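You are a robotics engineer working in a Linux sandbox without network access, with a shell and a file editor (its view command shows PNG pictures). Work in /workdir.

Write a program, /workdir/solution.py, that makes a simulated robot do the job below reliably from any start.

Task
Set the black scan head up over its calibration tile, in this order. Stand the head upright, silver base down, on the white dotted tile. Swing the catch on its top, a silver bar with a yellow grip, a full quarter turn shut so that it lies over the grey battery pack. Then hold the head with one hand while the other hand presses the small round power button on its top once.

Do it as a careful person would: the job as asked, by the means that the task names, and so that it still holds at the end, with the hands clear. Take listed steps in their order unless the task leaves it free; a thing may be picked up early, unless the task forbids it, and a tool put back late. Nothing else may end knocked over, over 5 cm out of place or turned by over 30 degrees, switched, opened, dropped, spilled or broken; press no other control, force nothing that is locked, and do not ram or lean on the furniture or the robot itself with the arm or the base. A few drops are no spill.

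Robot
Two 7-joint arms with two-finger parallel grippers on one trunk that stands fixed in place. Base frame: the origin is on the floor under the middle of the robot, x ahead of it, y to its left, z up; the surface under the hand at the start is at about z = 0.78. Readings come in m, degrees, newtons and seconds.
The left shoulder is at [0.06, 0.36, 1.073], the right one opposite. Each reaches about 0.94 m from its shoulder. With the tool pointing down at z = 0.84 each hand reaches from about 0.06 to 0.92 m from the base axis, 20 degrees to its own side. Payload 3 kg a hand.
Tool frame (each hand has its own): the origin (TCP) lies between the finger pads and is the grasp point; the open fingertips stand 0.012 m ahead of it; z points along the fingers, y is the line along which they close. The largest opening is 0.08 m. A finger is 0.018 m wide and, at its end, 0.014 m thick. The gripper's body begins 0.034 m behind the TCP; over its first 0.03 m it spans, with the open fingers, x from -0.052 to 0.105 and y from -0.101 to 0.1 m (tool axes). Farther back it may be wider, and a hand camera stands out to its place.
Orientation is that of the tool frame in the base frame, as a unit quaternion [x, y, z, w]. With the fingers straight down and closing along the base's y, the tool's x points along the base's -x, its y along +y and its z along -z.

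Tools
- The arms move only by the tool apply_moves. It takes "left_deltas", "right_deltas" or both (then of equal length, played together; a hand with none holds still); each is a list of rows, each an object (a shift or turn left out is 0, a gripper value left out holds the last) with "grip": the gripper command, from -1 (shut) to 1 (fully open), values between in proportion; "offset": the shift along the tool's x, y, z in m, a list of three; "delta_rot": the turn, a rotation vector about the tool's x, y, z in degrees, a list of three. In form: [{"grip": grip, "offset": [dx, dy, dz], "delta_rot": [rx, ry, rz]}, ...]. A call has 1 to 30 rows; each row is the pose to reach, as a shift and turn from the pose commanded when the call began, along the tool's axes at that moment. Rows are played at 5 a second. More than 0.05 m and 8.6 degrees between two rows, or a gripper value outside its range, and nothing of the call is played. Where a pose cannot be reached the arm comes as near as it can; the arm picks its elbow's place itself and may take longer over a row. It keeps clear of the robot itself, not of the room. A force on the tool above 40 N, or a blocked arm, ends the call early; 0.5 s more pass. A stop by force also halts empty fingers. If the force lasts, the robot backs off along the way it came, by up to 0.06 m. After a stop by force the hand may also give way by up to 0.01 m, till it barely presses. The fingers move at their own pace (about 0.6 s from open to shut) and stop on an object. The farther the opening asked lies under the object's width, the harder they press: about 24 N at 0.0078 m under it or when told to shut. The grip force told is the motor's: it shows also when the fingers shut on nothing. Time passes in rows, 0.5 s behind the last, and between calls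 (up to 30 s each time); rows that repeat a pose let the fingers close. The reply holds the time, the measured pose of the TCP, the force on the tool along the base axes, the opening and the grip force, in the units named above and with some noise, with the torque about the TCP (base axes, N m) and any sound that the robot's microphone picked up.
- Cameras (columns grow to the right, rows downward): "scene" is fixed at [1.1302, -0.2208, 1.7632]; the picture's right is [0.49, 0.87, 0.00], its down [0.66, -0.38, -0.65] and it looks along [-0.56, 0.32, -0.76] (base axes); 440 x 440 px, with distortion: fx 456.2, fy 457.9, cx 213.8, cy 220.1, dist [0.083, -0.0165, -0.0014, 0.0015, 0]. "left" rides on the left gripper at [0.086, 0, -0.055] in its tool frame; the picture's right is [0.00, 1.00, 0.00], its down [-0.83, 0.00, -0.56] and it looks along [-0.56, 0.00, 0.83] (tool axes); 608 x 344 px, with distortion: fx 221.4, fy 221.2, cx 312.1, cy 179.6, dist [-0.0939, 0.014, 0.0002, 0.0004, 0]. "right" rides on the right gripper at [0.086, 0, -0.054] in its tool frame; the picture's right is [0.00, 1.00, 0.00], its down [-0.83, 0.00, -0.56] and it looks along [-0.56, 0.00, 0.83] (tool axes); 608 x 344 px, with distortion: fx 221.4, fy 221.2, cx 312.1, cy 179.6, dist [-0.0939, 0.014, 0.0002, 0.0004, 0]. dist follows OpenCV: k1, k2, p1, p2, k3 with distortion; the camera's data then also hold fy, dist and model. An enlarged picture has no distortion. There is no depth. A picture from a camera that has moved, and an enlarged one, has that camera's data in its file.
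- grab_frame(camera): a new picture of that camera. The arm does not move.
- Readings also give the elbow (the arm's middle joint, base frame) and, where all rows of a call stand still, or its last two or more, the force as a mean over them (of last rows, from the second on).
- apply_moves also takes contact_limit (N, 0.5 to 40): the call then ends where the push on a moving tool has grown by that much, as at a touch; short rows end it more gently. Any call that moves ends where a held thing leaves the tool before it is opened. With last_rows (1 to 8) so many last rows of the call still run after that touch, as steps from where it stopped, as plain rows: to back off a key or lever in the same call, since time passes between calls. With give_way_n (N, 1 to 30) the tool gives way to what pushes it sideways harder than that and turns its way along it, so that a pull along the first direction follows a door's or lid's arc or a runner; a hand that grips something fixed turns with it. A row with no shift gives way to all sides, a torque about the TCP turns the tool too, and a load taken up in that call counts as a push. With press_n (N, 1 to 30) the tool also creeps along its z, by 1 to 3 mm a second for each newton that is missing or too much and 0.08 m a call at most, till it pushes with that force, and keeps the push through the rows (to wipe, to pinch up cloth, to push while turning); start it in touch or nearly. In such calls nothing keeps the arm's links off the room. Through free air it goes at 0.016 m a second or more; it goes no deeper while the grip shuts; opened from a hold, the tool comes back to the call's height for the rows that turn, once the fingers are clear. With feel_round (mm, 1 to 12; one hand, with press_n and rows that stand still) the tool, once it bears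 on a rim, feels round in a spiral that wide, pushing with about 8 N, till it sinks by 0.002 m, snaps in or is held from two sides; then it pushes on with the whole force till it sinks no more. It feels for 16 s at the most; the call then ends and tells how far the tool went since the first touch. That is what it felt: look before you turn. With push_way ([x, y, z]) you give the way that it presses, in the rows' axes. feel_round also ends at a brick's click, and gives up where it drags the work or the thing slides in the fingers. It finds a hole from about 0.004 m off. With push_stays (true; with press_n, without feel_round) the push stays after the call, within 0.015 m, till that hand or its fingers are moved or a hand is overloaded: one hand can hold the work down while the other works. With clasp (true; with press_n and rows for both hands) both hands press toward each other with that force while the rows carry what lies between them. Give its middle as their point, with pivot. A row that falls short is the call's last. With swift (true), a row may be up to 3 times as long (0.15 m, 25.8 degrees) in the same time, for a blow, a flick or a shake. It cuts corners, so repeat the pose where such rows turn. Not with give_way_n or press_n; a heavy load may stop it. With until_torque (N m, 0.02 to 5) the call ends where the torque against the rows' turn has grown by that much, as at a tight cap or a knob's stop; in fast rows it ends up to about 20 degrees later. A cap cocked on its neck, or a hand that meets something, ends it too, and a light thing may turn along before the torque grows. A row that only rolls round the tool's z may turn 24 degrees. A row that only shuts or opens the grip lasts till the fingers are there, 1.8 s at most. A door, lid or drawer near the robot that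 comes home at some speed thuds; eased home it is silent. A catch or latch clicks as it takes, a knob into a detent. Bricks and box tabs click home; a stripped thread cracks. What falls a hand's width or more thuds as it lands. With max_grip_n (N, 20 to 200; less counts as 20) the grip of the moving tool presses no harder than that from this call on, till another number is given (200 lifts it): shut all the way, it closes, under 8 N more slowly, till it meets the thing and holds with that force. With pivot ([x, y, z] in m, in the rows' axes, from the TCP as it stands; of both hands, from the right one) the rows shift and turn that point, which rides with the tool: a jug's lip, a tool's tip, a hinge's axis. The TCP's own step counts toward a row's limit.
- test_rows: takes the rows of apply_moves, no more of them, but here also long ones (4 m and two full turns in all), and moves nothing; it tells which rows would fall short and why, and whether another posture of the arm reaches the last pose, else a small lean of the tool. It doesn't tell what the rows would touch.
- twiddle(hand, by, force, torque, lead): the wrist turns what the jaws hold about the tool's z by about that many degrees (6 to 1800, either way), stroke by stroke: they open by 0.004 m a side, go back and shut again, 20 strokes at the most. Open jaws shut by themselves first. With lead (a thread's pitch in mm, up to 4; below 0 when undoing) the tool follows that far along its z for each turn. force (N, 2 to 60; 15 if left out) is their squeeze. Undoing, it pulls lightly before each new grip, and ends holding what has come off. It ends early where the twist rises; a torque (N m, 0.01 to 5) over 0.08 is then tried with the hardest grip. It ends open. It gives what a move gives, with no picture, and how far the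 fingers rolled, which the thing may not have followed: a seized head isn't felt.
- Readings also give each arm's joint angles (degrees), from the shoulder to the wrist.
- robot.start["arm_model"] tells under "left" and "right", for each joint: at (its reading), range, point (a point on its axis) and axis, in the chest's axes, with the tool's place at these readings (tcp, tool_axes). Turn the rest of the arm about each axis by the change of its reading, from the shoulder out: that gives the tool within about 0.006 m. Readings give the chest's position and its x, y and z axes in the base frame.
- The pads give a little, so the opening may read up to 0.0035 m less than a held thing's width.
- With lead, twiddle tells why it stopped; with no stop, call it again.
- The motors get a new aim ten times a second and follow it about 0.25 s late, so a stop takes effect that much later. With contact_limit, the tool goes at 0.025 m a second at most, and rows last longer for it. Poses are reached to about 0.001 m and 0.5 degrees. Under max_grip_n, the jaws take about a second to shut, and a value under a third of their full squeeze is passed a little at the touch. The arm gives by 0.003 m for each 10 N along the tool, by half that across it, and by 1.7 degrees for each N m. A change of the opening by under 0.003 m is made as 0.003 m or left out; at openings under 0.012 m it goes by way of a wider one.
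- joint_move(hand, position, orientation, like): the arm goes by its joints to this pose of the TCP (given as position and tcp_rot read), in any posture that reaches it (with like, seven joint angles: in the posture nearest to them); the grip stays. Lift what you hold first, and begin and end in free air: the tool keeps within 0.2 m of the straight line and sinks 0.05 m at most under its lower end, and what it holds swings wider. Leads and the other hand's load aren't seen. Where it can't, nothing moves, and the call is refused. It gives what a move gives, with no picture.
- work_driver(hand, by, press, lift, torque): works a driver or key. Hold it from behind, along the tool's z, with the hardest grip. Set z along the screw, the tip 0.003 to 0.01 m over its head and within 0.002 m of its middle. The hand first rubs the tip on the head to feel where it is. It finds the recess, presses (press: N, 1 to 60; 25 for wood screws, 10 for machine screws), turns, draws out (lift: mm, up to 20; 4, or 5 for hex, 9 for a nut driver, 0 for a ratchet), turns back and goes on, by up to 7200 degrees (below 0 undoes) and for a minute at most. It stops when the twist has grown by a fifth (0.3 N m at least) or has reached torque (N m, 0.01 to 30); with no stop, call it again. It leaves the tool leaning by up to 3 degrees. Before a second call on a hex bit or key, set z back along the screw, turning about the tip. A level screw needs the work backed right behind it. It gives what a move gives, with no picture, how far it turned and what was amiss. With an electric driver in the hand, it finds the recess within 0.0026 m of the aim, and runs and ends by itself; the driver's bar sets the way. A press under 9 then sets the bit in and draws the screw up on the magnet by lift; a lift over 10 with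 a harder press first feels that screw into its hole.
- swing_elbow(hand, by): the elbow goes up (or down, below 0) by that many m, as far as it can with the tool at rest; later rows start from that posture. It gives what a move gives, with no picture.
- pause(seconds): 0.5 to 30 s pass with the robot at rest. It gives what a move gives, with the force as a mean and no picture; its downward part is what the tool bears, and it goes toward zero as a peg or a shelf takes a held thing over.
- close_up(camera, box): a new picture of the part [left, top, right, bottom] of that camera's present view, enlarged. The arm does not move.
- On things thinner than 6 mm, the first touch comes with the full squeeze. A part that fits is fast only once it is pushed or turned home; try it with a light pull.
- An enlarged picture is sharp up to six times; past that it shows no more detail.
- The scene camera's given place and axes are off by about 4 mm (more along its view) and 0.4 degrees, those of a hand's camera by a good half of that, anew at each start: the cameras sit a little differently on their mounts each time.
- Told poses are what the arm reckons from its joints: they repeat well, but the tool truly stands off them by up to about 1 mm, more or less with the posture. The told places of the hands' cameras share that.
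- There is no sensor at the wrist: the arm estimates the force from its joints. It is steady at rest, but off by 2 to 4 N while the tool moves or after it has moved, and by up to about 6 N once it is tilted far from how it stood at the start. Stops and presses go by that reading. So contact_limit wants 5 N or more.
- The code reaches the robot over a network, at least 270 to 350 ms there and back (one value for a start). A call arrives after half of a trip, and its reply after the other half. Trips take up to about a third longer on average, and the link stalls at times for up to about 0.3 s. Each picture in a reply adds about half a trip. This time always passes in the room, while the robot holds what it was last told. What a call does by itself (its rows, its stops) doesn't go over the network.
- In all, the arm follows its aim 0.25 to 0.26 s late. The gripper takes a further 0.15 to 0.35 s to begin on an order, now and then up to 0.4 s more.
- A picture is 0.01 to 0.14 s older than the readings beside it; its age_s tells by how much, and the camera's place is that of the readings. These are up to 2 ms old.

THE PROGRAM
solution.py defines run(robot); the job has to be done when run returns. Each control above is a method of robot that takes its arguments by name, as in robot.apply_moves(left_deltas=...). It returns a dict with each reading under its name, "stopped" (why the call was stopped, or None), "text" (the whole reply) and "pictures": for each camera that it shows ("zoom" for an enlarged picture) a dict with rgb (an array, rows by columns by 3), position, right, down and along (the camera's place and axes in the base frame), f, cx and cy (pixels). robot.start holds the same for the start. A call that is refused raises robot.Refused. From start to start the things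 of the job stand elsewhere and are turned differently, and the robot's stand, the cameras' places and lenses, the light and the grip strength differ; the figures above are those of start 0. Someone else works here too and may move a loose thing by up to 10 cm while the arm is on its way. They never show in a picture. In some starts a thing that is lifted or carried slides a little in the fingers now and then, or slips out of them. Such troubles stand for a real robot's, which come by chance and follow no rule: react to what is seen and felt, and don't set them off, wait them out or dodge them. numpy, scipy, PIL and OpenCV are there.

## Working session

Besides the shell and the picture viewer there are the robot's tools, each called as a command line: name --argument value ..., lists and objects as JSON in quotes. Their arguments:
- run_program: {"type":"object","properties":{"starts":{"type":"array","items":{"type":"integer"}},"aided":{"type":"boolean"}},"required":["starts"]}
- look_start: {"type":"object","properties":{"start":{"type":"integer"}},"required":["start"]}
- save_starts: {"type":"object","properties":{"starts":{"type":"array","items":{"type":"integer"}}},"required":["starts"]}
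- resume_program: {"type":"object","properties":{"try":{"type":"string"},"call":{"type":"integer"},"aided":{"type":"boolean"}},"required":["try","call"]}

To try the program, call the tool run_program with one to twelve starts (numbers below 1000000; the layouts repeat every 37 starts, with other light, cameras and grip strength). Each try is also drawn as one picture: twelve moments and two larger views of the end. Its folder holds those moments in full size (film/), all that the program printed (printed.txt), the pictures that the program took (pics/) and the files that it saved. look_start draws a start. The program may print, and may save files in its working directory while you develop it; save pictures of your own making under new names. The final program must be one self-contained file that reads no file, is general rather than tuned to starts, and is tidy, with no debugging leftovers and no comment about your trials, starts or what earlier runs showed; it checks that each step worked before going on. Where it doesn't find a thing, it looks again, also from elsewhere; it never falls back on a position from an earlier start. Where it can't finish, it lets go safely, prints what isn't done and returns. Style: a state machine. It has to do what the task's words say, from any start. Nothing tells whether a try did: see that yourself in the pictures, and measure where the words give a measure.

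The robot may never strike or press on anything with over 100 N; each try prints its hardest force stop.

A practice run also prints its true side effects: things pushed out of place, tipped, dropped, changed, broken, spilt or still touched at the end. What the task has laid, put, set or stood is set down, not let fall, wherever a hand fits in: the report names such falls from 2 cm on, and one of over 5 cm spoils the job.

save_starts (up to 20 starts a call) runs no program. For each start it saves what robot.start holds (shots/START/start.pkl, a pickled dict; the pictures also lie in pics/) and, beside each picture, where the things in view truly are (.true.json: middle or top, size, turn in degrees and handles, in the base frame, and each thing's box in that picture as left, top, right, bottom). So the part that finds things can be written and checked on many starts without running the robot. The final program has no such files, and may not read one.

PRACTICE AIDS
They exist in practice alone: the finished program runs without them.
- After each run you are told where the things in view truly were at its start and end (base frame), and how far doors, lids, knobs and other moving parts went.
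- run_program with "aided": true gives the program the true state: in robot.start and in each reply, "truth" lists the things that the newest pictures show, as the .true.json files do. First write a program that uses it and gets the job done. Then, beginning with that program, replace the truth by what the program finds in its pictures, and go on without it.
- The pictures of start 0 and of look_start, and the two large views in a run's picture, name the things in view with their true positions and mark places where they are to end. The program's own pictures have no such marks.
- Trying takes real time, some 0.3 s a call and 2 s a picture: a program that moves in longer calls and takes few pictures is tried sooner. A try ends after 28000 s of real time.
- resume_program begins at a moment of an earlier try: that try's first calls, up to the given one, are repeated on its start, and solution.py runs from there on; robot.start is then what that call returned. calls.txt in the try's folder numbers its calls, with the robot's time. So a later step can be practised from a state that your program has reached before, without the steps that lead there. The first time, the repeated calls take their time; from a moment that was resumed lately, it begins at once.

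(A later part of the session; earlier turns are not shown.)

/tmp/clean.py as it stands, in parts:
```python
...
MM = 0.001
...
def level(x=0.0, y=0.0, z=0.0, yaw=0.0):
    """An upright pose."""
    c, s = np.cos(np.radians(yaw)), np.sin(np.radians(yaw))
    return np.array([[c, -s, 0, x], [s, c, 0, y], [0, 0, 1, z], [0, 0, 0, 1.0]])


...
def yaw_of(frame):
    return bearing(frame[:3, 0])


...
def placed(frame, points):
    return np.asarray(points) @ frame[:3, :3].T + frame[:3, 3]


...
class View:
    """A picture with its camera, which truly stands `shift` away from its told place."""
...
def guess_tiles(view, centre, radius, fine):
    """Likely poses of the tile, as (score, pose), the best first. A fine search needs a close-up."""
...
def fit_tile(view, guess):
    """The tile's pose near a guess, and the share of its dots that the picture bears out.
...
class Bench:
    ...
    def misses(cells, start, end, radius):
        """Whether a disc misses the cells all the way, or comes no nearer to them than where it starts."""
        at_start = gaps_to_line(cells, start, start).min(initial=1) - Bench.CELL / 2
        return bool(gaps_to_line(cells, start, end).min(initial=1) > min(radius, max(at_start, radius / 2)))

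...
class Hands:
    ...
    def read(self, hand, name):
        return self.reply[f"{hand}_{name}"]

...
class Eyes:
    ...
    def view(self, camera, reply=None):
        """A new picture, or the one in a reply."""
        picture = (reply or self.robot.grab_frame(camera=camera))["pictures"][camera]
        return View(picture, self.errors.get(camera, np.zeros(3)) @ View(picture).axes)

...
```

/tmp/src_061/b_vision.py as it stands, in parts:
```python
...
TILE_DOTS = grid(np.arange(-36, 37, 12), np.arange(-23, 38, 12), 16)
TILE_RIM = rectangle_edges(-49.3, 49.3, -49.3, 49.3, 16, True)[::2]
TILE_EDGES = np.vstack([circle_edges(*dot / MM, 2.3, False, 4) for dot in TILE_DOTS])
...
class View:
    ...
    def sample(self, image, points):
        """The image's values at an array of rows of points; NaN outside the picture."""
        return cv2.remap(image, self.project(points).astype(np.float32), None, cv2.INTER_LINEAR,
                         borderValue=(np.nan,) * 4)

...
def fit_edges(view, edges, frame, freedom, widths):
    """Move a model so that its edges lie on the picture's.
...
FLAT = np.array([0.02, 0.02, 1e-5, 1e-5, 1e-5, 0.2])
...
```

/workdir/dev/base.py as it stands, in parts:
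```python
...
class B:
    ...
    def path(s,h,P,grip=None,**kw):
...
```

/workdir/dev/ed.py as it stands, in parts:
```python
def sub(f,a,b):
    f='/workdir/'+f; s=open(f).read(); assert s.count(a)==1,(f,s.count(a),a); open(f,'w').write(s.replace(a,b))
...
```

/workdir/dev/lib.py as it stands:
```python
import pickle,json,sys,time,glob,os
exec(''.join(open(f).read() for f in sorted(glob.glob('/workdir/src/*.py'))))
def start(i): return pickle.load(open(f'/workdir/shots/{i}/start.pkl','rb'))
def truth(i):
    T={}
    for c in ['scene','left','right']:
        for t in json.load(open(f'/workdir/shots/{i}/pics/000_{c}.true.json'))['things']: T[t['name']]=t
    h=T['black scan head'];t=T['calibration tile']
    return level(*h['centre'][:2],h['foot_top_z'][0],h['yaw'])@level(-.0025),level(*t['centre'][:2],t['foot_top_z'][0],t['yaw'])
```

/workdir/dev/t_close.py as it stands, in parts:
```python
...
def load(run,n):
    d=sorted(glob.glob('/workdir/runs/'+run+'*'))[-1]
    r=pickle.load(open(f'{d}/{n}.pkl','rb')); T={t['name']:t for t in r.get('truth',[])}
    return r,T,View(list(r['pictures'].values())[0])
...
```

run_program --starts '[353,387,393,357,358,359,360,361,362,363,364,365]'

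```text
start 353: the program ran to its end; ended at 260 s after 138 calls; force stops 0; side effects: none; picture: runs/078_start353/film.png
truly, at the start (base frame, m): black scan head middle [0.628, -0.065, 0.868], turned 31.0 degrees; calibration tile middle [0.931, -0.084, 0.788], turned -77.0 degrees; pack catch lever middle [0.635, -0.075, 0.964], turned to 90.0 degrees (shut 0.0, open 90.0); scan head power button middle [0.66, -0.024, 0.923], slid to -0.0 (shut 0.0, open 0.002); battery pack middle [0.595, -0.085, 0.939], turned 31.0 degrees
truly, at the end (base frame, m): black scan head middle [0.932, -0.083, 0.884], turned 115.0 degrees; calibration tile middle [0.932, -0.084, 0.788], turned -66.0 degrees; pack catch lever middle [0.937, -0.093, 0.98], turned to 0.0 degrees (shut 0.0, open 90.0); scan head power button middle [0.894, -0.047, 0.939], slid to -0.0 (shut 0.0, open 0.002); battery pack middle [0.948, -0.117, 0.955], turned 115.0 degrees; marker pen middle [0.707, -0.354, 0.789], turned 147.0 degrees; wire brush middle [0.612, -0.407, 0.8], turned 139.0 degrees; large go gauge pin middle [0.866, -0.414, 0.817], turned 135.0 degrees
truly, parts that move: pack catch lever turns from 0 (shut) to 90 (open) degrees: 90 at the start, -0 to 90 on the way, 0 at the end; scan head power button slides from 0 (shut) to 2 (open) mm: -0 at the start, -0 to 1.4 on the way, -0 at the end; emergency stop button slides from 0 (shut) to 8 (open) mm: 0 at the start, 0 to 0 on the way, 0 at the end; far clamp lever turns from 0 (shut) to 90 (open) degrees: 0 at the start, 0 to 0 on the way, 0 at the end; reset button slides from 0 (shut) to 4 (open) mm: -0 at the start, -0 to -0 on the way, -0 at the end; near clamp lever turns from 0 (shut) to 90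 (open) degrees: 0 at the start, 0 to 0 on the way, 0 at the end; near clamp arm turns from 0 (shut) to 55 (open) degrees: -0.3 at the start, -0.3 to -0.3 on the way, -0.3 at the end
Done: the head stands on the tile
Done: the catch is shut
Done: the power button was pressed
Done: the tile is in its place

start 387: the program ran to its end; ended at 159 s after 83 calls; force stops 0; side effects: none; picture: runs/078_start387/film.png
truly, at the start (base frame, m): black scan head middle [0.485, 0.089, 0.868], turned 21.0 degrees; calibration tile middle [0.795, 0.037, 0.788], turned 25.0 degrees; pack catch lever middle [0.491, 0.077, 0.964], turned to 90.0 degrees (shut 0.0, open 90.0); scan head power button middle [0.524, 0.124, 0.923], slid to -0.0 (shut 0.0, open 0.002); battery pack middle [0.45, 0.075, 0.939], turned 21.0 degrees
truly, at the end (base frame, m): black scan head middle [0.769, 0.04, 0.884], turned 86.0 degrees; calibration tile middle [0.767, 0.038, 0.788], turned 25.0 degrees; pack catch lever middle [0.769, 0.029, 0.98], turned to 0.0 degrees (shut 0.0, open 90.0); scan head power button middle [0.754, 0.09, 0.939], slid to -0.0 (shut 0.0, open 0.002); battery pack middle [0.767, 0.002, 0.955], turned 86.0 degrees; marker pen middle [0.636, -0.283, 0.789], turned 147.0 degrees
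truly, parts that move: pack catch lever turns from 0 (shut) to 90 (open) degrees: 90 at the start, -0 to 90 on the way, 0 at the end; scan head power button slides from 0 (shut) to 2 (open) mm: -0 at the start, -0 to 1.4 on the way, -0 at the end; emergency stop button slides from 0 (shut) to 8 (open) mm: 0 at the start, 0 to 0 on the way, 0 at the end
Done: the head stands on the tile
Done: the catch is shut
Done: the power button was pressed
Done: the tile is in its place

start 393: the program ran to its end; ended at 277 s after 153 calls; force stops 0; side effects: none; picture: runs/078_start393/film.png
truly, at the start (base frame, m): black scan head middle [0.634, -0.022, 0.868], turned -7.0 degrees; calibration tile middle [0.865, -0.002, 0.788], turned 130.0 degrees; pack catch lever middle [0.634, -0.035, 0.964], turned to 90.0 degrees (shut 0.0, open 90.0); scan head power button middle [0.685, -0.01, 0.923], slid to -0.0 (shut 0.0, open 0.002); battery pack middle [0.597, -0.017, 0.939], turned -7.0 degrees
truly, at the end (base frame, m): black scan head middle [0.864, 0.001, 0.884], turned 56.0 degrees; calibration tile middle [0.864, -0.005, 0.788], turned 145.0 degrees; pack catch lever middle [0.858, -0.008, 0.98], turned to 0.0 degrees (shut 0.0, open 90.0); scan head power button middle [0.875, 0.052, 0.939], slid to -0.0 (shut 0.0, open 0.002); battery pack middle [0.843, -0.031, 0.955], turned 56.0 degrees
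truly, parts that move: pack catch lever turns from 0 (shut) to 90 (open) degrees: 90 at the start, -0 to 90 on the way, 0 at the end; scan head power button slides from 0 (shut) to 2 (open) mm: -0 at the start, -0 to 1.5 on the way, -0 at the end; emergency stop button slides from 0 (shut) to 8 (open) mm: 0 at the start, 0 to 0 on the way, 0 at the end; reset button slides from 0 (shut) to 4 (open) mm: -0 at the start, -0 to -0 on the way, -0 at the end; hatch down button slides from 0 (shut) to 4 (open) mm: -0 at the start, -0 to -0 on the way, -0 at the end; far clamp lever turns from 0 (shut) to 90 (open) degrees: 0 at the start, 0 to 0 on the way, 0 at the end
Done: the head stands on the tile
Done: the catch is shut
Done: the power button was pressed
Done: the tile is in its place

start 357: the program ran to its end; ended at 174 s after 94 calls; force stops 0; side effects: none; picture: runs/078_start357/film.png
truly, at the start (base frame, m): black scan head middle [0.545, 0.027, 0.868], turned -72.0 degrees; calibration tile middle [0.815, 0.161, 0.788], turned -89.0 degrees; pack catch lever middle [0.533, 0.022, 0.964], turned to 90.0 degrees (shut 0.0, open 90.0); scan head power button middle [0.578, -0.013, 0.923], slid to -0.0 (shut 0.0, open 0.002); battery pack middle [0.533, 0.064, 0.939], turned -72.0 degrees; wire brush middle [0.612, -0.336, 0.8], turned 139.0 degrees
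truly, at the end (base frame, m): black scan head middle [0.79, 0.168, 0.884], turned 76.0 degrees; calibration tile middle [0.788, 0.163, 0.788], turned -90.0 degrees; pack catch lever middle [0.787, 0.158, 0.98], turned to 0.0 degrees (shut 0.0, open 90.0); scan head power button middle [0.783, 0.22, 0.939], slid to -0.0 (shut 0.0, open 0.002); battery pack middle [0.781, 0.131, 0.955], turned 76.0 degrees
truly, parts that move: pack catch lever turns from 0 (shut) to 90 (open) degrees: 90 at the start, -0 to 90 on the way, 0 at the end; scan head power button slides from 0 (shut) to 2 (open) mm: -0 at the start, -0 to 1.5 on the way, -0 at the end
Done: the head stands on the tile
Done: the catch is shut
Done: the power button was pressed
Done: the tile is in its place

start 358: the program ran to its end; ended at 184 s after 97 calls; force stops 0; side effects: none; picture: runs/078_start358/film.png
truly, at the start (base frame, m): black scan head middle [0.723, -0.11, 0.868], turned -147.0 degrees; calibration tile middle [0.803, 0.168, 0.788], turned -88.0 degrees; pack catch lever middle [0.715, -0.1, 0.964], turned to 90.0 degrees (shut 0.0, open 90.0); scan head power button middle [0.693, -0.152, 0.923], slid to -0.0 (shut 0.0, open 0.002)
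truly, at the end (base frame, m): black scan head middle [0.807, 0.166, 0.884], turned -90.0 degrees; calibration tile middle [0.804, 0.168, 0.788], turned -90.0 degrees; pack catch lever middle [0.807, 0.177, 0.98], turned to 0.0 degrees (shut 0.0, open 90.0); scan head power button middle [0.826, 0.118, 0.939], slid to -0.0 (shut 0.0, open 0.002); battery pack middle [0.807, 0.204, 0.955], turned -90.0 degrees
truly, parts that move: pack catch lever turns from 0 (shut) to 90 (open) degrees: 90 at the start, -0 to 90 on the way, 0 at the end; scan head power button slides from 0 (shut) to 2 (open) mm: -0 at the start, -0 to 1.5 on the way, -0 at the end
Done: the head stands on the tile
Done: the catch is shut
Done: the power button was pressed
Done: the tile is in its place

start 359: the program ran to its end; ended at 259 s after 134 calls; force stops 0; side effects: none; picture: runs/078_start359/film.png
truly, at the start (base frame, m): black scan head middle [0.657, -0.037, 0.868], turned 159.0 degrees; calibration tile middle [0.882, 0.219, 0.788], turned 111.0 degrees; pack catch lever middle [0.66, -0.025, 0.964], turned to 90.0 degrees (shut 0.0, open 90.0); scan head power button middle [0.605, -0.038, 0.923], slid to -0.0 (shut 0.0, open 0.002)
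truly, at the end (base frame, m): black scan head middle [0.88, 0.22, 0.884], turned 122.0 degrees; calibration tile middle [0.883, 0.217, 0.788], turned 121.0 degrees; pack catch lever middle [0.886, 0.211, 0.98], turned to 0.0 degrees (shut 0.0, open 90.0); scan head power button middle [0.838, 0.251, 0.939], slid to -0.0 (shut 0.0, open 0.002); battery pack middle [0.9, 0.188, 0.955], turned 122.0 degrees
truly, parts that move: pack catch lever turns from 0 (shut) to 90 (open) degrees: 90 at the start, -0 to 90 on the way, 0 at the end; scan head power button slides from 0 (shut) to 2 (open) mm: -0 at the start, -0 to 1.5 on the way, -0 at the end
Done: the head stands on the tile
Done: the catch is shut
Done: the power button was pressed
Done: the tile is in its place

start 360: the program ran to its end; ended at 160 s after 81 calls; force stops 0; side effects: none; picture: runs/078_start360/film.png
truly, at the start (base frame, m): black scan head middle [0.791, -0.151, 0.868], turned 44.0 degrees; calibration tile middle [0.767, 0.209, 0.788], turned 168.0 degrees; pack catch lever middle [0.801, -0.159, 0.964], turned to 90.0 degrees (shut 0.0, open 90.0); scan head power button middle [0.813, -0.104, 0.923], slid to -0.0 (shut 0.0, open 0.002); battery pack middle [0.763, -0.177, 0.939], turned 44.0 degrees
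truly, at the end (base frame, m): black scan head middle [0.77, 0.211, 0.884], turned 79.0 degrees; calibration tile middle [0.767, 0.209, 0.788], turned 168.0 degrees; pack catch lever middle [0.768, 0.2, 0.98], turned to 0.0 degrees (shut 0.0, open 90.0); scan head power button middle [0.761, 0.262, 0.939], slid to -0.0 (shut 0.0, open 0.002); battery pack middle [0.763, 0.174, 0.955], turned 79.0 degrees
truly, parts that move: pack catch lever turns from 0 (shut) to 90 (open) degrees: 90 at the start, -0 to 90 on the way, 0 at the end; scan head power button slides from 0 (shut) to 2 (open) mm: -0 at the start, -0 to 1.4 on the way, -0 at the end; near clamp arm turns from 0 (shut) to 55 (open) degrees: -0.3 at the start, -0.3 to -0.3 on the way, -0.3 at the end
Done: the head stands on the tile
Done: the catch is shut
Done: the power button was pressed
Done: the tile is in its place

start 361: the program ran to its end; ended at 155 s after 80 calls; force stops 0; side effects: none; picture: runs/078_start361/film.png
truly, at the start (base frame, m): black scan head middle [0.577, -0.022, 0.868], turned 134.0 degrees; calibration tile middle [0.783, 0.185, 0.788], turned -156.0 degrees; pack catch lever middle [0.585, -0.012, 0.964], turned to 90.0 degrees (shut 0.0, open 90.0); scan head power button middle [0.53, 0.0, 0.923], slid to -0.0 (shut 0.0, open 0.002); battery pack middle [0.603, -0.049, 0.939], turned 134.0 degrees
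truly, at the end (base frame, m): black scan head middle [0.756, 0.186, 0.884], turned -96.0 degrees; calibration tile middle [0.755, 0.193, 0.788], turned -156.0 degrees; pack catch lever middle [0.757, 0.197, 0.98], turned to 0.0 degrees (shut 0.0, open 90.0); scan head power button middle [0.769, 0.136, 0.939], slid to -0.0 (shut 0.0, open 0.002); battery pack middle [0.76, 0.224, 0.955], turned -96.0 degrees
truly, parts that move: pack catch lever turns from 0 (shut) to 90 (open) degrees: 90 at the start, -0 to 90 on the way, 0 at the end; scan head power button slides from 0 (shut) to 2 (open) mm: -0 at the start, -0 to 1.4 on the way, -0 at the end
Done: the head stands on the tile
Done: the catch is shut
Done: the power button was pressed
Done: the tile is in its place

start 362: the program ran to its end; ended at 253 s after 131 calls; force stops 0; side effects: none; picture: runs/078_start362/film.png
truly, at the start (base frame, m): black scan head middle [0.383, -0.115, 0.868], turned -142.0 degrees; calibration tile middle [0.921, 0.211, 0.788], turned 48.0 degrees; pack catch lever middle [0.374, -0.106, 0.964], turned to 90.0 degrees (shut 0.0, open 90.0); scan head power button middle [0.357, -0.16, 0.923], slid to -0.0 (shut 0.0, open 0.002)
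truly, at the end (base frame, m): black scan head middle [0.839, 0.18, 0.884], turned 57.0 degrees; calibration tile middle [0.838, 0.179, 0.788], turned 55.0 degrees; pack catch lever middle [0.833, 0.17, 0.98], turned to 0.0 degrees (shut 0.0, open 90.0); scan head power button middle [0.85, 0.231, 0.939], slid to -0.0 (shut 0.0, open 0.002); battery pack middle [0.818, 0.148, 0.955], turned 57.0 degrees
truly, parts that move: pack catch lever turns from 0 (shut) to 90 (open) degrees: 90 at the start, -0 to 90 on the way, 0 at the end; scan head power button slides from 0 (shut) to 2 (open) mm: -0 at the start, -0 to 1.5 on the way, -0 at the end; hatch down button slides from 0 (shut) to 4 (open) mm: -0 at the start, -0 to -0 on the way, -0 at the end; emergency stop button slides from 0 (shut) to 8 (open) mm: 0 at the start, 0 to 0 on the way, 0 at the end; reset button slides from 0 (shut) to 4 (open) mm: -0 at the start, -0 to -0 on the way, -0 at the end
drag_tile: the tile lies elsewhere than it was thought to
drag_tile: the tile lies elsewhere than it was thought to
Done: the head stands on the tile
Done: the catch is shut
Done: the power button was pressed
Done: the tile is in its place

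start 363: the program ran to its end; ended at 232 s after 110 calls; force stops 0; side effects: none; picture: runs/078_start363/film.png
truly, at the start (base frame, m): black scan head middle [0.689, -0.082, 0.868], turned -50.0 degrees; calibration tile middle [0.839, 0.296, 0.788], turned 49.0 degrees; pack catch lever middle [0.681, -0.091, 0.964], turned to 90.0 degrees (shut 0.0, open 90.0); scan head power button middle [0.735, -0.107, 0.923], slid to -0.0 (shut 0.0, open 0.002); battery pack middle [0.665, -0.053, 0.939], turned -50.0 degrees
truly, at the end (base frame, m): black scan head middle [0.768, 0.226, 0.884], turned -88.0 degrees; calibration tile middle [0.767, 0.229, 0.788], turned 46.0 degrees; pack catch lever middle [0.768, 0.236, 0.98], turned to 0.0 degrees (shut 0.0, open 90.0); scan head power button middle [0.789, 0.178, 0.939], slid to -0.0 (shut 0.0, open 0.002); battery pack middle [0.767, 0.264, 0.955], turned -88.0 degrees
truly, parts that move: pack catch lever turns from 0 (shut) to 90 (open) degrees: 90 at the start, -0 to 90 on the way, 0 at the end; scan head power button slides from 0 (shut) to 2 (open) mm: -0 at the start, -0 to 1.5 on the way, -0 at the end
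drag_tile: the fingers did not meet the tile
Done: the head stands on the tile
Done: the catch is shut
Done: the power button was pressed
Done: the tile is in its place

start 364: the program ran to its end; ended at 233 s after 128 calls; force stops 0; side effects: none; picture: runs/078_start364/film.png
truly, at the start (base frame, m): black scan head middle [0.435, 0.24, 0.868], turned -47.0 degrees; calibration tile middle [0.691, 0.525, 0.788], turned 170.0 degrees; pack catch lever middle [0.427, 0.231, 0.964], turned to 90.0 degrees (shut 0.0, open 90.0); scan head power button middle [0.482, 0.218, 0.923], slid to -0.0 (shut 0.0, open 0.002); battery pack middle [0.409, 0.268, 0.939], turned -47.0 degrees
truly, at the end (base frame, m): black scan head middle [0.691, 0.522, 0.884], turned -26.0 degrees; calibration tile middle [0.691, 0.524, 0.788], turned 153.0 degrees; pack catch lever middle [0.681, 0.527, 0.98], turned to 0.0 degrees (shut 0.0, open 90.0); scan head power button middle [0.743, 0.518, 0.939], slid to -0.0 (shut 0.0, open 0.002); battery pack middle [0.657, 0.539, 0.955], turned -26.0 degrees; marker pen middle [0.75, 0.2, 0.789], turned -168.0 degrees
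truly, parts that move: pack catch lever turns from 0 (shut) to 90 (open) degrees: 90 at the start, -0 to 90 on the way, 0 at the end; scan head power button slides from 0 (shut) to 2 (open) mm: -0 at the start, -0 to 1.4 on the way, -0 at the end; emergency stop button slides from 0 (shut) to 8 (open) mm: 0 at the start, 0 to 0 on the way, 0 at the end; reset button slides from 0 (shut) to 4 (open) mm: -0 at the start, -0 to -0 on the way, -0 at the end; far clamp lever turns from 0 (shut) to 90 (open) degrees: 0 at the start, 0 to 0 on the way, 0 at the end
Done: the head stands on the tile
Done: the catch is shut
Done: the power button was pressed
Done: the tile is in its place

start 365: the program ran to its end; ended at 252 s after 141 calls; force stops 0; side effects: none; picture: runs/078_start365/film.png
truly, at the start (base frame, m): black scan head middle [0.523, -0.023, 0.868], turned -51.0 degrees; calibration tile middle [0.94, 0.18, 0.788], turned 147.0 degrees; pack catch lever middle [0.515, -0.033, 0.964], turned to 90.0 degrees (shut 0.0, open 90.0); scan head power button middle [0.569, -0.049, 0.923], slid to -0.0 (shut 0.0, open 0.002); battery pack middle [0.499, 0.006, 0.939], turned -51.0 degrees; wire brush middle [0.576, -0.301, 0.8], turned 139.0 degrees
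truly, at the end (base frame, m): black scan head middle [0.942, 0.183, 0.884], turned 70.0 degrees; calibration tile middle [0.94, 0.18, 0.788], turned 158.0 degrees; pack catch lever middle [0.939, 0.173, 0.98], turned to 0.0 degrees (shut 0.0, open 90.0); scan head power button middle [0.941, 0.235, 0.939], slid to -0.0 (shut 0.0, open 0.002); battery pack middle [0.929, 0.148, 0.955], turned 70.0 degrees
truly, parts that move: pack catch lever turns from 0 (shut) to 90 (open) degrees: 90 at the start, -0 to 90 on the way, 0 at the end; scan head power button slides from 0 (shut) to 2 (open) mm: -0 at the start, -0 to 1.3 on the way, -0 at the end; reset button slides from 0 (shut) to 4 (open) mm: -0 at the start, -0 to -0 on the way, -0 at the end; emergency stop button slides from 0 (shut) to 8 (open) mm: 0 at the start, 0 to 0 on the way, 0 at the end; hatch down button slides from 0 (shut) to 4 (open) mm: -0 at the start, -0 to -0 on the way, -0 at the end
Done: the head stands on the tile
Done: the catch is shut
Done: the power button was pressed
Done: the tile is in its place
```

```bash
cd /workdir && cp /tmp/clean.py solution.py; for d in runs/078_*; do echo == $d; grep -E "HARD|NEAR|LOW|TROUBLE" $d/log.txt | cut -c1-200; done; cat runs/078_start362/log.txt | head -60; cat runs/078_start363/log.txt | head -40
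```

```text
== runs/078_start353
== runs/078_start357
== runs/078_start358
== runs/078_start359
== runs/078_start360
== runs/078_start361
== runs/078_start362
10   TROUBLE the tile lies elsewhere than it was thought to
25   TROUBLE the tile lies elsewhere than it was thought to
== runs/078_start363
13   TROUBLE the fingers did not meet the tile
== runs/078_start364
== runs/078_start365
== runs/078_start387
== runs/078_start393
0 survey  t=0 real 0
1   tile left ('d0.71', array([0.923, 0.21 , 0.78 ]))
2   tile right ('d0.94', array([0.923, 0.211, 0.78 ]))
3   head left None False
4   head right ('d0.63', array([ 0.385, -0.115,  0.78 ]), 'tilt 0', 90.0, True) False
4 drag_tile ('left', 1.0) t=0 real 13
10   tile left None
10   TROUBLE the tile lies elsewhere than it was thought to
10 recover  t=16 real 23
12 survey  t=22 real 26
16   tile left ('d0.50', array([0.919, 0.211, 0.78 ]))
17   tile right ('d1.12', array([0.923, 0.211, 0.78 ]))
17 drag_tile ('left', 1.0) t=22 real 44
23   tile left ('d0.33', array([0.92, 0.21, 0.78]))
25   tile left ('d0.23', array([0.84 , 0.178, 0.78 ]))
25   TROUBLE the tile lies elsewhere than it was thought to
25 recover  t=44 real 65
30 drag_tile ('left', 1.0) t=55 real 85
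36   tile left ('d0.33', array([0.838, 0.176, 0.78 ]))
38   tile left ('d0.20', array([0.838, 0.177, 0.78 ]))
48   tile left ('d0.32', array([0.712, 0.264, 0.78 ]))
49 carry_head ('left', 1.0) t=89 real 132
54   head left ('d0.33', array([ 0.384, -0.115,  0.78 ]), 'tilt 0', 88.0, True) False
56   head left ('d0.27', array([ 0.384, -0.115,  0.78 ]), 'tilt 0', 88.0, True) False
61   held True [  9.7  -0.4 129.5] tilt 0.8 False 44.5
65   tile left ('d0.33', array([0.712, 0.266, 0.78 ]))
66   held True [ 10.3   0.2 129. ] tilt 0.5 False 44.2
69   held True [  9.8  -0.3 129.6] tilt 0.7 False 44.2
73   held True [  9.9  -0.4 129.5] tilt 0.3 False 44.1
78   head left ('d0.33', array([0.713, 0.264, 0.796]), 'tilt 0', 90.0, True) False
79 shut_catch  t=152 real 241
84   head left ('d0.37', array([0.713, 0.263, 0.796]), 'tilt 0', 90.0, True) False
91   head left ('d0.37', array([0.711, 0.264, 0.796]), 'tilt 0', 0.0, True) False
92 press_button  t=178 real 278
97   head right ('d0.34', array([0.714, 0.264, 0.796]), 'tilt 0', 4.0, True) False
99   head right ('d0.27', array([0.714, 0.264, 0.796]), 'tilt 0', 0.0, True) False
113   head right ('d0.34', array([0.714, 0.264, 0.796]), 'tilt 0', 4.0, False) False
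114 push_tile  t=222 real 345
121 survey  t=245 real 366
126   tile left None
128   tile right None
130   tile scene None
131   head left ('d0.47', array([0.841, 0.174, 0.796]), 'tilt 0', 0.0, False) False
131 recover  t=245 real 381
0 survey  t=0 real 0
1   tile left ('d0.68', array([0.839, 0.297, 0.78 ]))
2   tile right ('d0.89', array([0.837, 0.291, 0.78 ]))
3   head left ('d0.65', array([ 0.689, -0.081,  0.78 ]), 'tilt 0', 90.0, None) False
3 drag_tile ('left', 1.0) t=0 real 27
9   tile left ('d0.33', array([0.839, 0.298, 0.78 ]))
11   tile left ('d0.19', array([0.838, 0.298, 0.78 ]))
13   TROUBLE the fingers did not meet the tile
13 recover  t=30 real 52
18 survey  t=42 real 62
22   tile left ('d0.48', array([0.766, 0.231, 0.78 ]))
23   tile right ('d1.04', array([0.762, 0.223, 0.78 ]))
23 carry_head ('right', 1.0) t=42 real 81
28   head right ('d0.32', array([ 0.688, -0.081,  0.78 ]), 'tilt 0', 90.0, True) False
30   head right ('d0.26', array([ 0.689, -0.081,  0.78 ]), 'tilt 0', 84.0, True) False
35   held True [  9.6  -0.4 128. ] tilt 2.2 False 23.4
37   held True [  9.4  -0.8 129. ] tilt 3.3 False 22.6
41   held True [  9.1  -0.7 129.4] tilt 3.2 False 23.6
49   head right ('d0.32', array([0.566, 0.038, 0.78 ]), 'tilt 0', 88.0, True) False
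50 carry_head ('left', 1.0) t=108 real 192
55   head left ('d0.33', array([0.565, 0.039, 0.78 ]), 'tilt 0', 90.0, True) False
57   head left ('d0.26', array([0.565, 0.039, 0.78 ]), 'tilt 0', 90.0, True) False
62   held True [  9.    0.4 127.8] tilt 1.0 False 22.9
64   tile left ('d0.30', array([0.767, 0.231, 0.78 ]))
65   held True [ 10.    0.8 128.2] tilt 1.5 False 22.7
67   held True [ 10.5   0.8 128.4] tilt 1.9 False 23.4
71   held True [  9.6   0.8 128.3] tilt 1.4 False 23.0
76   head left ('d0.32', array([0.767, 0.228, 0.796]), 'tilt 0', 88.0, True) False
77 shut_catch  t=163 real 292
81   head left ('d0.35', array([0.768, 0.228, 0.796]), 'tilt 0', 90.0, True) False
88   head left ('d0.34', array([0.768, 0.227, 0.796]), 'tilt 0', 2.0, True) False
89 press_button  t=188 real 324
93   head left ('d0.34', array([0.769, 0.227, 0.796]), 'tilt 0', 0.0, True) False
95   head left ('d0.28', array([0.768, 0.227, 0.796]), 'tilt 0', 0.0, True) False
109   head left ('d0.34', array([0.769, 0.227, 0.796]), 'tilt 0', 0.0, False) False
110 recover  t=232 real 383
```

```bash
cd /workdir && ls runs/078_start362/p0[01]*.pkl; python3 - <<'EOF'
exec(open('/workdir/dev/lib.py').read())
ims=[]
for n in (8,9,10):
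    f='/workdir/runs/078_start362/p%03d.pkl'%n
    if os.path.exists(f):
        r=pickle.load(open(f,'rb'))
        for c,p in r['pictures'].items(): print(n,c); ims.append(p['rgb'][...,::-1])
cv2.imwrite('/workdir/dev/v.png',np.hstack(ims))
EOF
grep -n "def guess_tiles" -A48 src/b_vision.py; grep -n "def fit_tile" -A28 src/b_vision.py
```

```text
runs/078_start362/p001.pkl
runs/078_start362/p002.pkl
runs/078_start362/p003.pkl
runs/078_start362/p004.pkl
runs/078_start362/p009.pkl
runs/078_start362/p010.pkl
runs/078_start362/p013.pkl
runs/078_start362/p014.pkl
runs/078_start362/p015.pkl
runs/078_start362/p016.pkl
runs/078_start362/p017.pkl
9 left
10 zoom
180:def guess_tiles(view, centre, radius, fine):
181-    """Likely poses of the tile, as (score, pose), the best first. A fine search needs a close-up."""
182-    cell, blur, half, turns = ((1.5 * MM, 1.2 * MM, 33, np.arange(0, 360, 4)) if fine else
183-                               (3 * MM, 2.4 * MM, 20, np.arange(0, 360, 10)))
184-    points = plane(centre, radius + half * cell, cell, BENCH_Z + TILE_HEIGHT)
185-    smooth = cv2.GaussianBlur(view.grey, (0, 0), max(0.4, 0.5 * cell / view.grain(points.mean((0, 1)))))
186-    flat = view.sample(smooth, points)
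187-    flat[np.isnan(flat)] = smooth.mean()
188-    model = tile_picture(cell, blur)
189-
190-    def detail(image):
191-        return image / (cv2.GaussianBlur(image, (0, 0), 6) + 1e-3) if fine else image
192-
193-    middle = len(model) // 2
194-    window = slice(middle - half, middle + half + 1)
195-    flat = detail(flat)
196-    scores = np.array([cv2.matchTemplate(
197-        flat + np.indices(flat.shape).sum(0).astype(np.float32) % 2 * 0.01 * flat.mean(),
198-        cv2.warpAffine(detail(model), cv2.getRotationMatrix2D((middle, middle), -float(turn), 1), model.shape,
199-                       borderMode=cv2.BORDER_REPLICATE)[window, window], cv2.TM_CCOEFF_NORMED)
200-        for turn in turns])
201-    best = scores.max(0)
202-    return [(best[row, column], level(*points[row + half, column + half, :2], BENCH_Z,
203-                                      turns[np.argmax(scores[:, row, column])]))
204-            for row, column in peaks(best, 21, 6)]
205-
206-
207-def nudge(values):
208-    """A small change of pose: three shifts and a rotation vector in radians."""
209-    return pose(values[:3], Rotation.from_rotvec(values[3:]).as_matrix())
210-
211-
212-def fit_edges(view, edges, frame, freedom, widths):
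213-    """Move a model so that its edges lie on the picture's.
214-
215-    `freedom` tells how far the six parts of the pose may be expected to be off; the edges are
216-    sought within each of `widths` in turn. Gives the pose and how far each edge stays off.
217-    """
218-    points, normals = edges[:, :3], edges[:, 3:]
219-    grain = view.grain(placed(frame, points.mean(0)))
220-    change = np.zeros(6)
221-
222-    def pixels(values, shift=0.0):
223-        return view.project(placed(frame @ nudge(values), points + shift))
224-
225-    for width in widths:
226-        width = max(width, 3 * grain)
227-        smooth = cv2.GaussianBlur(view.grey, (0, 0), max(0.7, width / 6 / grain))
228-        offsets = np.linspace(-width, width, 25)
361:def fit_tile(view, guess):
362-    """The tile's pose near a guess, and the share of its dots that the picture bears out.
363-
364-    The dots fit as well when they are shifted or turned onto each other; the rim decides.
365-    """
366-    edges = np.vstack([TILE_EDGES, TILE_RIM])
367-    trials = fit_edges(view, TILE_EDGES, guess, FLAT, (3 * MM, 2 * MM))[0] @ TILE_LOOKALIKES
368-    best = trials[np.clip(contrasts(view, edges, trials), -0.1, 0.1).mean(1).argmax()]
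369-    tile, misses = fit_edges(view, edges, best, FLAT, (2 * MM,))
370-    return tile, np.mean(misses[:len(TILE_EDGES)] < 1.1 * MM)
371-
372-
373-def mount_error(view, hand):
374-    """How far a hand's camera sits off its told place, in its own axes, from the open fingers' dark pads."""
375-    trials = hand @ PAD_PLANE @ np.array([pose(shift) for shift in grid(*[np.arange(-8, 8.1, 1)] * 3)])
376-    best = trials[contrasts(view, PAD_EDGES, trials).mean(1).argmax()]
377-    pads, misses = fit_edges(view, PAD_EDGES, best, SHIFTED, (2 * MM, 1.5 * MM))
378-    return view.axes @ (hand @ PAD_PLANE - pads)[:3, 3] if np.mean(misses < 0.5 * MM) > 0.7 else np.zeros(3)
379-
380-
381-def catch_angle(view, head, known):
382-    """How far the catch stands open, from the outline of its yellow grip; None if that is not seen.
383-
384-    A flat view tells too little to change what is known.
385-    """
386-    points = placed(head, plane(PIVOT, 45 * MM, MM, 180 * MM))
387-    colours = np.nan_to_num(view.sample(view.rgb, points)) + 20
388-    yellow = np.clip(colours[..., :2].min(-1) / colours[..., 2] - 1.3, 0, 0.5)
389-    angles = np.arange(-6, 97, 2)Traceback (most recent call last):
  File "<stdin>", line 8, in <module>
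    return _nx.concatenate(arrs, 1, dtype=dtype, casting=casting)
           ~~~~~~~~~~~~~~~^^^^^^^^^^^^^^^^^^^^^^^^^^^^^^^^^^^^^^^
ValueError: all the input array dimensions except for the concatenation axis must match exactly, but along dimension 0, the array at index 0 has size 344 and the array at index 1 has size 346
```

View /workdir/dev/v.png

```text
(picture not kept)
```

```bash
cd /workdir && python3 - <<'EOF'
exec(open('/workdir/dev/lib.py').read())
ims=[]
for n in (9,10):
    r=pickle.load(open('/workdir/runs/078_start362/p%03d.pkl'%n,'rb'))
    for c,p in r['pictures'].items(): ims.append(p['rgb'][:344,:,::-1]); v=View(p)
T=level(.921,.211,.78,48)
g=guess_tiles(v,T[:3,3],0.025,True)
for sc,G in g[:3]:
    t,share=fit_tile(v,G); print(round(float(sc),2),G[:2,3].round(3),yaw_of(G),t[:2,3].round(3),round(yaw_of(t),1),share)
cv2.imwrite('/workdir/dev/v.png',np.hstack(ims))
EOF
```

```text
0.69 [0.92  0.211] 48.00000000000001 [0.919 0.211] 47.6 0.6666666666666666
```

View /workdir/dev/v.png

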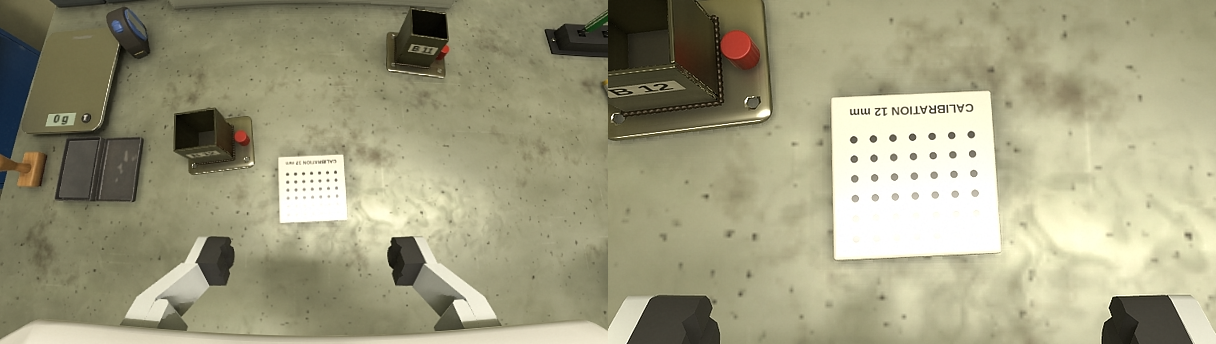

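```bash
cd /workdir && python3 - <<'EOF'
exec(open('/workdir/dev/ed.py').read())
sub('src/b_vision.py','''    """The tile's pose near a guess, and the share of its dots that the picture bears out.

    The dots fit as well when they are shifted or turned onto each other; the rim decides.
    """''','''    """The tile's pose near a guess, and the share of its dots that the picture bears out.

    The dots fit as well when they are shifted or turned onto each other; the rim decides.
    Up to half of them may be lost in glare.
    """''')
sub('src/b_vision.py','''    return tile, np.mean(misses[:len(TILE_EDGES)] < 1.1 * MM)
''','''    borne_out = (misses[:len(TILE_EDGES)] < 1.1 * MM).reshape(len(TILE_DOTS), -1).mean(1)
    in_glare = view.sample(view.grey, placed(tile, TILE_DOTS)[None])[0] > 235
    return tile, borne_out.sum() / max(np.where(in_glare, borne_out, 1).sum(), len(TILE_DOTS) / 2)
''')
EOF
cat > dev/t_glare.py <<'EOF'
exec(open('/workdir/dev/lib.py').read())
fs=sorted(glob.glob('/workdir/runs/078_*/p*.pkl')+glob.glob('/workdir/runs/05[0-9]_*/p*.pkl'))
k=int(sys.argv[1]); 
for f in fs[k::2]:
    r=pickle.load(open(f,'rb'))
    for c,p in r['pictures'].items():
        if c!='zoom': continue
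        v=View(p); t=(.796-v.eye[2])/v.axes[2][2]
        x=((v.width/2-p['cx'])/p['f']*v.axes[0]+(v.height/2-p['cy'])/p['f']*v.axes[1]+v.axes[2]); C=v.eye+x*(.796-v.eye[2])/x[2]
        if x[2]>-.1: continue
        g=guess_tiles(v,C,0.03,True)
        if not g: continue
        T,s=fit_tile(v,g[0][1]); m=fit_edges(v,np.vstack([TILE_EDGES,TILE_RIM]),T,FLAT,(2*MM,))[1]; o=np.mean(m[:len(TILE_EDGES)]<1.1*MM)
        print('%.2f %.2f %.2f'%(s,o,g[0][0]),f[14:],T[:2,3].round(3),flush=True)
EOF
(OMP_NUM_THREADS=1 timeout 500 python3 dev/t_glare.py 0 > /tmp/g0 & OMP_NUM_THREADS=1 timeout 500 python3 dev/t_glare.py 1 > /tmp/g1; wait); cat /tmp/g0 /tmp/g1 | wc -l; cat /tmp/g0 /tmp/g1 | awk '{h[int($1*10)]++} END{for(i=0;i<=10;i++)print i/10,h[i]}'; cat /tmp/g0 /tmp/g1 | awk '$1-$2>0.04 || ($1>0.4&&$1<0.85)' | sort -n
```

```text
1526
0 507
0.1 286
0.2 229
0.3 71
0.4 20
0.5 3
0.6 7
0.7 4
0.8 26
0.9 122
1 251
0.14 0.07 0.18 058_start8/p127.pkl [0.902 0.302]
0.15 0.09 0.23 054_start319/p139.pkl [-0.062 -0.246]
0.15 0.10 0.21 051_start300/p130.pkl [1.105 0.246]
0.16 0.12 0.17 051_start251/p003.pkl [ 0.445 -0.191]
0.17 0.11 0.22 078_start359/p134.pkl [1.067 0.255]
0.17 0.12 0.15 055_start8/p054.pkl [0.646 0.183]
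0.17 0.13 0.17 055_start10/p065.pkl [0.516 0.07 ]
0.18 0.13 0.16 055_start10/p092.pkl [0.605 0.042]
0.19 0.13 0.16 078_start362/p004.pkl [ 0.437 -0.001]
0.19 0.14 0.21 055_start9/p110.pkl [ 0.651 -0.009]
0.19 0.15 0.17 058_start2/p201.pkl [0.183 0.176]
0.20 0.14 0.16 058_start19/p103.pkl [ 0.622 -0.052]
0.21 0.16 0.16 051_start301/p003.pkl [ 0.726 -0.018]
0.22 0.16 0.16 054_start319/p003.pkl [ 0.66  -0.126]
0.22 0.17 0.26 057_start10/p019.pkl [0.7   0.211]
0.22 0.18 0.11 057_start9/p081.pkl [0.217 0.428]
0.23 0.18 0.14 055_start8/p148.pkl [0.669 0.161]
0.23 0.19 0.18 055_start8/p094.pkl [0.746 0.311]
0.24 0.14 0.18 056_start9/p004.pkl [0.565 0.099]
0.24 0.14 0.18 057_start9/p004.pkl [0.565 0.099]
0.24 0.19 0.16 056_start1/p003.pkl [ 0.611 -0.166]
0.24 0.19 0.18 078_start359/p128.pkl [1.19  0.243]
0.25 0.18 0.15 054_start313/p063.pkl [0.537 0.051]
0.25 0.21 0.16 058_start10/p129.pkl [ 0.723 -0.007]
0.25 0.21 0.20 055_start9/p132.pkl [ 0.645 -0.031]
0.26 0.17 0.25 059_start329/p047.pkl [ 0.825 -0.092]
0.26 0.20 0.16 058_start19/p149.pkl [0.723 0.091]
0.26 0.20 0.18 058_start19/p003.pkl [ 0.488 -0.138]
0.26 0.21 0.20 055_start9/p066.pkl [ 0.646 -0.031]
0.26 0.21 0.23 059_start329/p147.pkl [1.164 0.009]
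0.26 0.21 0.24 054_start315/p003.pkl [ 0.507 -0.109]
0.27 0.21 0.21 059_start323/p003.pkl [ 0.929 -0.283]
0.27 0.22 0.18 055_start19/p003.pkl [ 0.488 -0.138]
0.27 0.23 0.23 053_start68/p306.pkl [0.729 0.737]
0.28 0.18 0.21 055_start8/p167.pkl [ 0.318 -0.462]
0.28 0.21 0.19 055_start9/p004.pkl [0.537 0.076]
0.28 0.23 0.23 054_start313/p003.pkl [ 0.474 -0.002]
0.29 0.21 0.23 055_start8/p274.pkl [0.793 0.148]
0.29 0.22 0.16 055_start8/p145.pkl [0.67  0.166]
0.29 0.23 0.23 055_start8/p181.pkl [0.734 0.155]
0.29 0.24 0.17 059_start324/p003.pkl [ 0.604 -0.094]
0.29 0.24 0.17 078_start365/p075.pkl [0.686 0.242]
0.29 0.24 0.27 054_start309/p006.pkl [0.477 0.091]
0.29 0.24 0.28 055_start9/p136.pkl [0.738 0.143]
0.30 0.12 0.14 056_start10/p048.pkl [0.671 0.138]
0.30 0.21 0.18 058_start9/p004.pkl [0.537 0.076]
0.30 0.24 0.20 054_start317/p003.pkl [ 0.549 -0.06 ]
0.31 0.15 0.12 057_start8/p049.pkl [0.797 0.212]
0.31 0.20 0.18 055_start8/p110.pkl [0.787 0.032]
0.31 0.24 0.16 058_start8/p043.pkl [1.183 0.303]
0.31 0.26 0.20 059_start322/p122.pkl [1.218 0.253]
0.32 0.25 0.24 051_start304/p003.pkl [ 0.658 -0.011]
0.32 0.25 0.26 078_start393/p003.pkl [ 0.683 -0.112]
0.32 0.27 0.14 058_start8/p056.pkl [ 0.793 -0.019]
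0.33 0.26 0.18 054_start310/p003.pkl [ 0.841 -0.262]
0.34 0.29 0.19 051_start307/p003.pkl [ 0.806 -0.181]
0.35 0.26 0.23 055_start8/p292.pkl [0.736 0.157]
0.35 0.28 0.23 055_start8/p090.pkl [0.733 0.155]
0.36 0.28 0.16 059_start326/p003.pkl [ 0.782 -0.12 ]
0.36 0.29 0.18 053_start68/p004.pkl [0.446 0.193]
0.37 0.30 0.22 058_start8/p089.pkl [0.72  0.127]
0.39 0.30 0.22 055_start8/p164.pkl [0.793 0.148]
0.40 0.23 0.15 053_start68/p166.pkl [0.5   0.264]
0.41 0.31 0.27 053_start68/p068.pkl [0.393 0.264]
0.41 0.45 0.21 055_start9/p128.pkl [ 1.086 -0.112]
0.42 0.30 0.25 053_start68/p190.pkl [0.484 0.256]
0.42 0.46 0.19 058_start8/p003.pkl [ 0.637 -0.008]
0.43 0.33 0.22 055_start8/p072.pkl [0.789 0.146]
0.43 0.36 0.22 055_start8/p218.pkl [0.791 0.147]
0.43 0.43 0.45 055_start10/p041.pkl [0.712 0.217]
0.43 0.44 0.21 055_start9/p106.pkl [ 1.086 -0.113]
0.43 0.45 0.19 055_start8/p003.pkl [ 0.637 -0.008]
0.44 0.45 0.19 056_start8/p003.pkl [ 0.637 -0.008]
0.45 0.45 0.19 057_start8/p003.pkl [ 0.637 -0.008]
0.45 0.45 0.32 078_start393/p076.pkl [0.74  0.063]
0.45 0.46 0.21 078_start365/p066.pkl [0.743 0.257]
0.46 0.46 0.32 078_start393/p081.pkl [0.74  0.063]
0.46 0.47 0.39 054_start308/p063.pkl [0.737 0.176]
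0.46 0.49 0.21 055_start9/p062.pkl [ 1.085 -0.113]
0.54 0.54 0.44 054_start313/p078.pkl [0.763 0.045]
0.54 0.54 0.56 056_start8/p079.pkl [0.778 0.272]
0.57 0.55 0.22 059_start321/p036.pkl [0.769 0.167]
0.60 0.60 0.40 078_start365/p072.pkl [0.738 0.253]
0.64 0.65 0.40 078_start365/p068.pkl [0.74  0.253]
0.66 0.66 0.35 056_start8/p050.pkl [0.783 0.282]
0.66 0.67 0.39 055_start19/p039.pkl [0.737 0.075]
0.68 0.68 0.49 053_start72/p050.pkl [ 0.645 -0.014]
0.68 0.68 0.50 053_start72/p051.pkl [ 0.645 -0.014]
0.69 0.70 0.31 078_start357/p036.pkl [0.794 0.159]
0.71 0.72 0.43 078_start360/p034.pkl [0.764 0.212]
0.74 0.69 0.20 055_start9/p047.pkl [0.73 0.13]
0.74 0.75 0.34 059_start320/p036.pkl [0.797 0.163]
0.75 0.76 0.45 056_start8/p107.pkl [0.78  0.271]
0.80 0.80 0.44 054_start308/p065.pkl [0.75  0.182]
0.82 0.82 0.60 053_start72/p018.pkl [ 0.646 -0.014]
0.82 0.82 0.60 055_start19/p062.pkl [0.741 0.056]
0.82 0.82 0.60 055_start19/p082.pkl [0.741 0.056]
0.82 0.82 0.60 055_start19/p103.pkl [0.741 0.056]
0.82 0.82 0.62 055_start19/p042.pkl [0.741 0.056]
0.82 0.82 0.79 054_start312/p058.pkl [0.64  0.048]
0.83 0.83 0.61 058_start19/p042.pkl [0.741 0.056]
0.83 0.83 0.61 058_start19/p062.pkl [0.741 0.056]
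0.83 0.83 0.61 058_start19/p102.pkl [0.741 0.056]
0.83 0.83 0.61 058_start19/p123.pkl [0.741 0.056]
0.83 0.83 0.61 058_start19/p143.pkl [0.741 0.056]
0.83 0.83 0.64 055_start8/p319.pkl [0.774 0.258]
0.83 0.83 0.78 053_start34/p019.pkl [0.764 0.142]
0.83 0.84 0.61 058_start19/p082.pkl [0.741 0.056]
0.84 0.84 0.61 058_start8/p156.pkl [0.774 0.258]
0.84 0.84 0.78 051_start300/p037.pkl [0.917 0.203]
0.90 0.86 0.77 059_start332/p020.pkl [ 0.757 -0.128]
0.91 0.85 0.75 051_start302/p043.pkl [0.748 0.248]
0.91 0.86 0.75 051_start301/p068.pkl [0.83 0.14]
0.93 0.76 0.52 053_start68/p162.pkl [0.584 0.354]
0.93 0.82 0.79 053_start251/p009.pkl [0.918 0.211]
0.93 0.85 0.70 058_start2/p036.pkl [0.697 0.279]
0.94 0.80 0.76 054_start316/p051.pkl [ 0.824 -0.114]
0.94 0.85 0.81 051_start301/p080.pkl [0.722 0.189]
0.94 0.86 0.75 059_start332/p009.pkl [ 0.849 -0.114]
0.95 0.79 0.71 053_start68/p112.pkl [0.573 0.325]
0.95 0.83 0.73 054_start316/p024.pkl [ 0.93  -0.081]
0.95 0.83 0.75 054_start316/p034.pkl [ 0.876 -0.093]
0.96 0.78 0.66 058_start2/p026.pkl [0.736 0.316]
0.96 0.78 0.72 054_start316/p040.pkl [ 0.875 -0.095]
0.96 0.81 0.69 078_start393/p024.pkl [ 0.867 -0.002]
0.96 0.82 0.77 051_start251/p009.pkl [0.918 0.211]
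0.96 0.87 0.79 059_start322/p032.pkl [0.882 0.218]
0.96 0.89 0.70 078_start362/p036.pkl [0.838 0.177]
0.97 0.77 0.73 078_start362/p023.pkl [0.92  0.211]
0.97 0.80 0.73 059_start321/p009.pkl [0.804 0.17 ]
0.97 0.81 0.74 059_start320/p010.pkl [0.817 0.162]
0.97 0.83 0.66 078_start363/p022.pkl [0.766 0.232]
0.97 0.83 0.76 053_start68/p232.pkl [0.57  0.323]
0.97 0.83 0.76 078_start358/p009.pkl [0.805 0.167]
0.97 0.85 0.76 051_start302/p032.pkl [0.838 0.26 ]
0.97 0.86 0.73 078_start353/p053.pkl [ 0.714 -0.18 ]
0.97 0.88 0.75 059_start322/p047.pkl [0.622 0.06 ]
0.97 0.88 0.79 078_start359/p047.pkl [0.629 0.065]
0.97 0.90 0.72 059_start325/p053.pkl [0.878 0.3  ]
0.97 0.92 0.78 058_start3/p154.pkl [0.52  0.353]
0.98 0.70 0.68 078_start393/p054.pkl [0.711 0.089]
0.98 0.73 0.73 078_start393/p043.pkl [0.642 0.052]
0.98 0.84 0.73 053_start68/p222.pkl [0.582 0.361]
0.98 0.90 0.74 054_start311/p046.pkl [0.777 0.058]
0.98 0.90 0.78 078_start363/p023.pkl [0.763 0.225]
0.98 0.91 0.74 057_start1/p002.pkl [0.687 0.223]
0.99 0.67 0.68 078_start362/p010.pkl [0.919 0.211]
0.99 0.79 0.68 054_start310/p019.pkl [ 0.759 -0.003]
0.99 0.80 0.73 053_start60/p036.pkl [ 0.703 -0.06 ]
0.99 0.82 0.72 059_start321/p019.pkl [0.777 0.165]
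0.99 0.82 0.74 078_start358/p020.pkl [0.712 0.166]
0.99 0.85 0.75 053_start60/p023.pkl [0.865 0.002]
0.99 0.86 0.74 055_start10/p040.pkl [0.685 0.199]
0.99 0.86 0.76 054_start317/p020.pkl [0.765 0.002]
0.99 0.87 0.75 078_start353/p024.pkl [ 0.933 -0.084]
0.99 0.89 0.82 051_start300/p051.pkl [0.687 0.139]
0.99 0.92 0.73 058_start3/p053.pkl [0.419 0.337]
0.99 0.92 0.74 054_start311/p036.pkl [0.805 0.061]
0.99 0.92 0.74 055_start1/p002.pkl [0.687 0.223]
0.99 0.92 0.74 056_start1/p002.pkl [0.687 0.223]
0.99 0.93 0.78 059_start325/p067.pkl [0.659 0.194]
0.99 0.95 0.76 059_start325/p046.pkl [0.876 0.299]
1.00 0.76 0.75 053_start34/p009.pkl [0.789 0.135]
1.00 0.79 0.66 078_start357/p019.pkl [0.791 0.165]
1.00 0.79 0.70 078_start365/p046.pkl [0.743 0.26 ]
1.00 0.79 0.71 078_start357/p009.pkl [0.818 0.162]
1.00 0.81 0.70 054_start310/p009.pkl [ 0.784 -0.005]
1.00 0.83 0.73 059_start320/p020.pkl [0.794 0.163]
1.00 0.83 0.76 059_start325/p033.pkl [0.919 0.21 ]
1.00 0.86 0.71 053_start68/p100.pkl [0.659 0.475]
1.00 0.86 0.77 054_start319/p023.pkl [ 0.865 -0.004]
1.00 0.86 0.80 058_start3/p034.pkl [0.525 0.894]
1.00 0.88 0.72 058_start2/p009.pkl [0.783 0.35 ]
1.00 0.88 0.75 051_start327/p050.pkl [0.559 0.292]
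1.00 0.88 0.78 058_start2/p065.pkl [0.699 0.28 ]
1.00 0.88 0.78 058_start2/p076.pkl [0.632 0.2  ]
1.00 0.92 0.76 054_start313/p025.pkl [0.746 0.105]
1.00 0.93 0.82 053_start227/p070.pkl [0.736 0.275]
1.00 0.95 0.75 054_start319/p060.pkl [ 0.725 -0.055]
```

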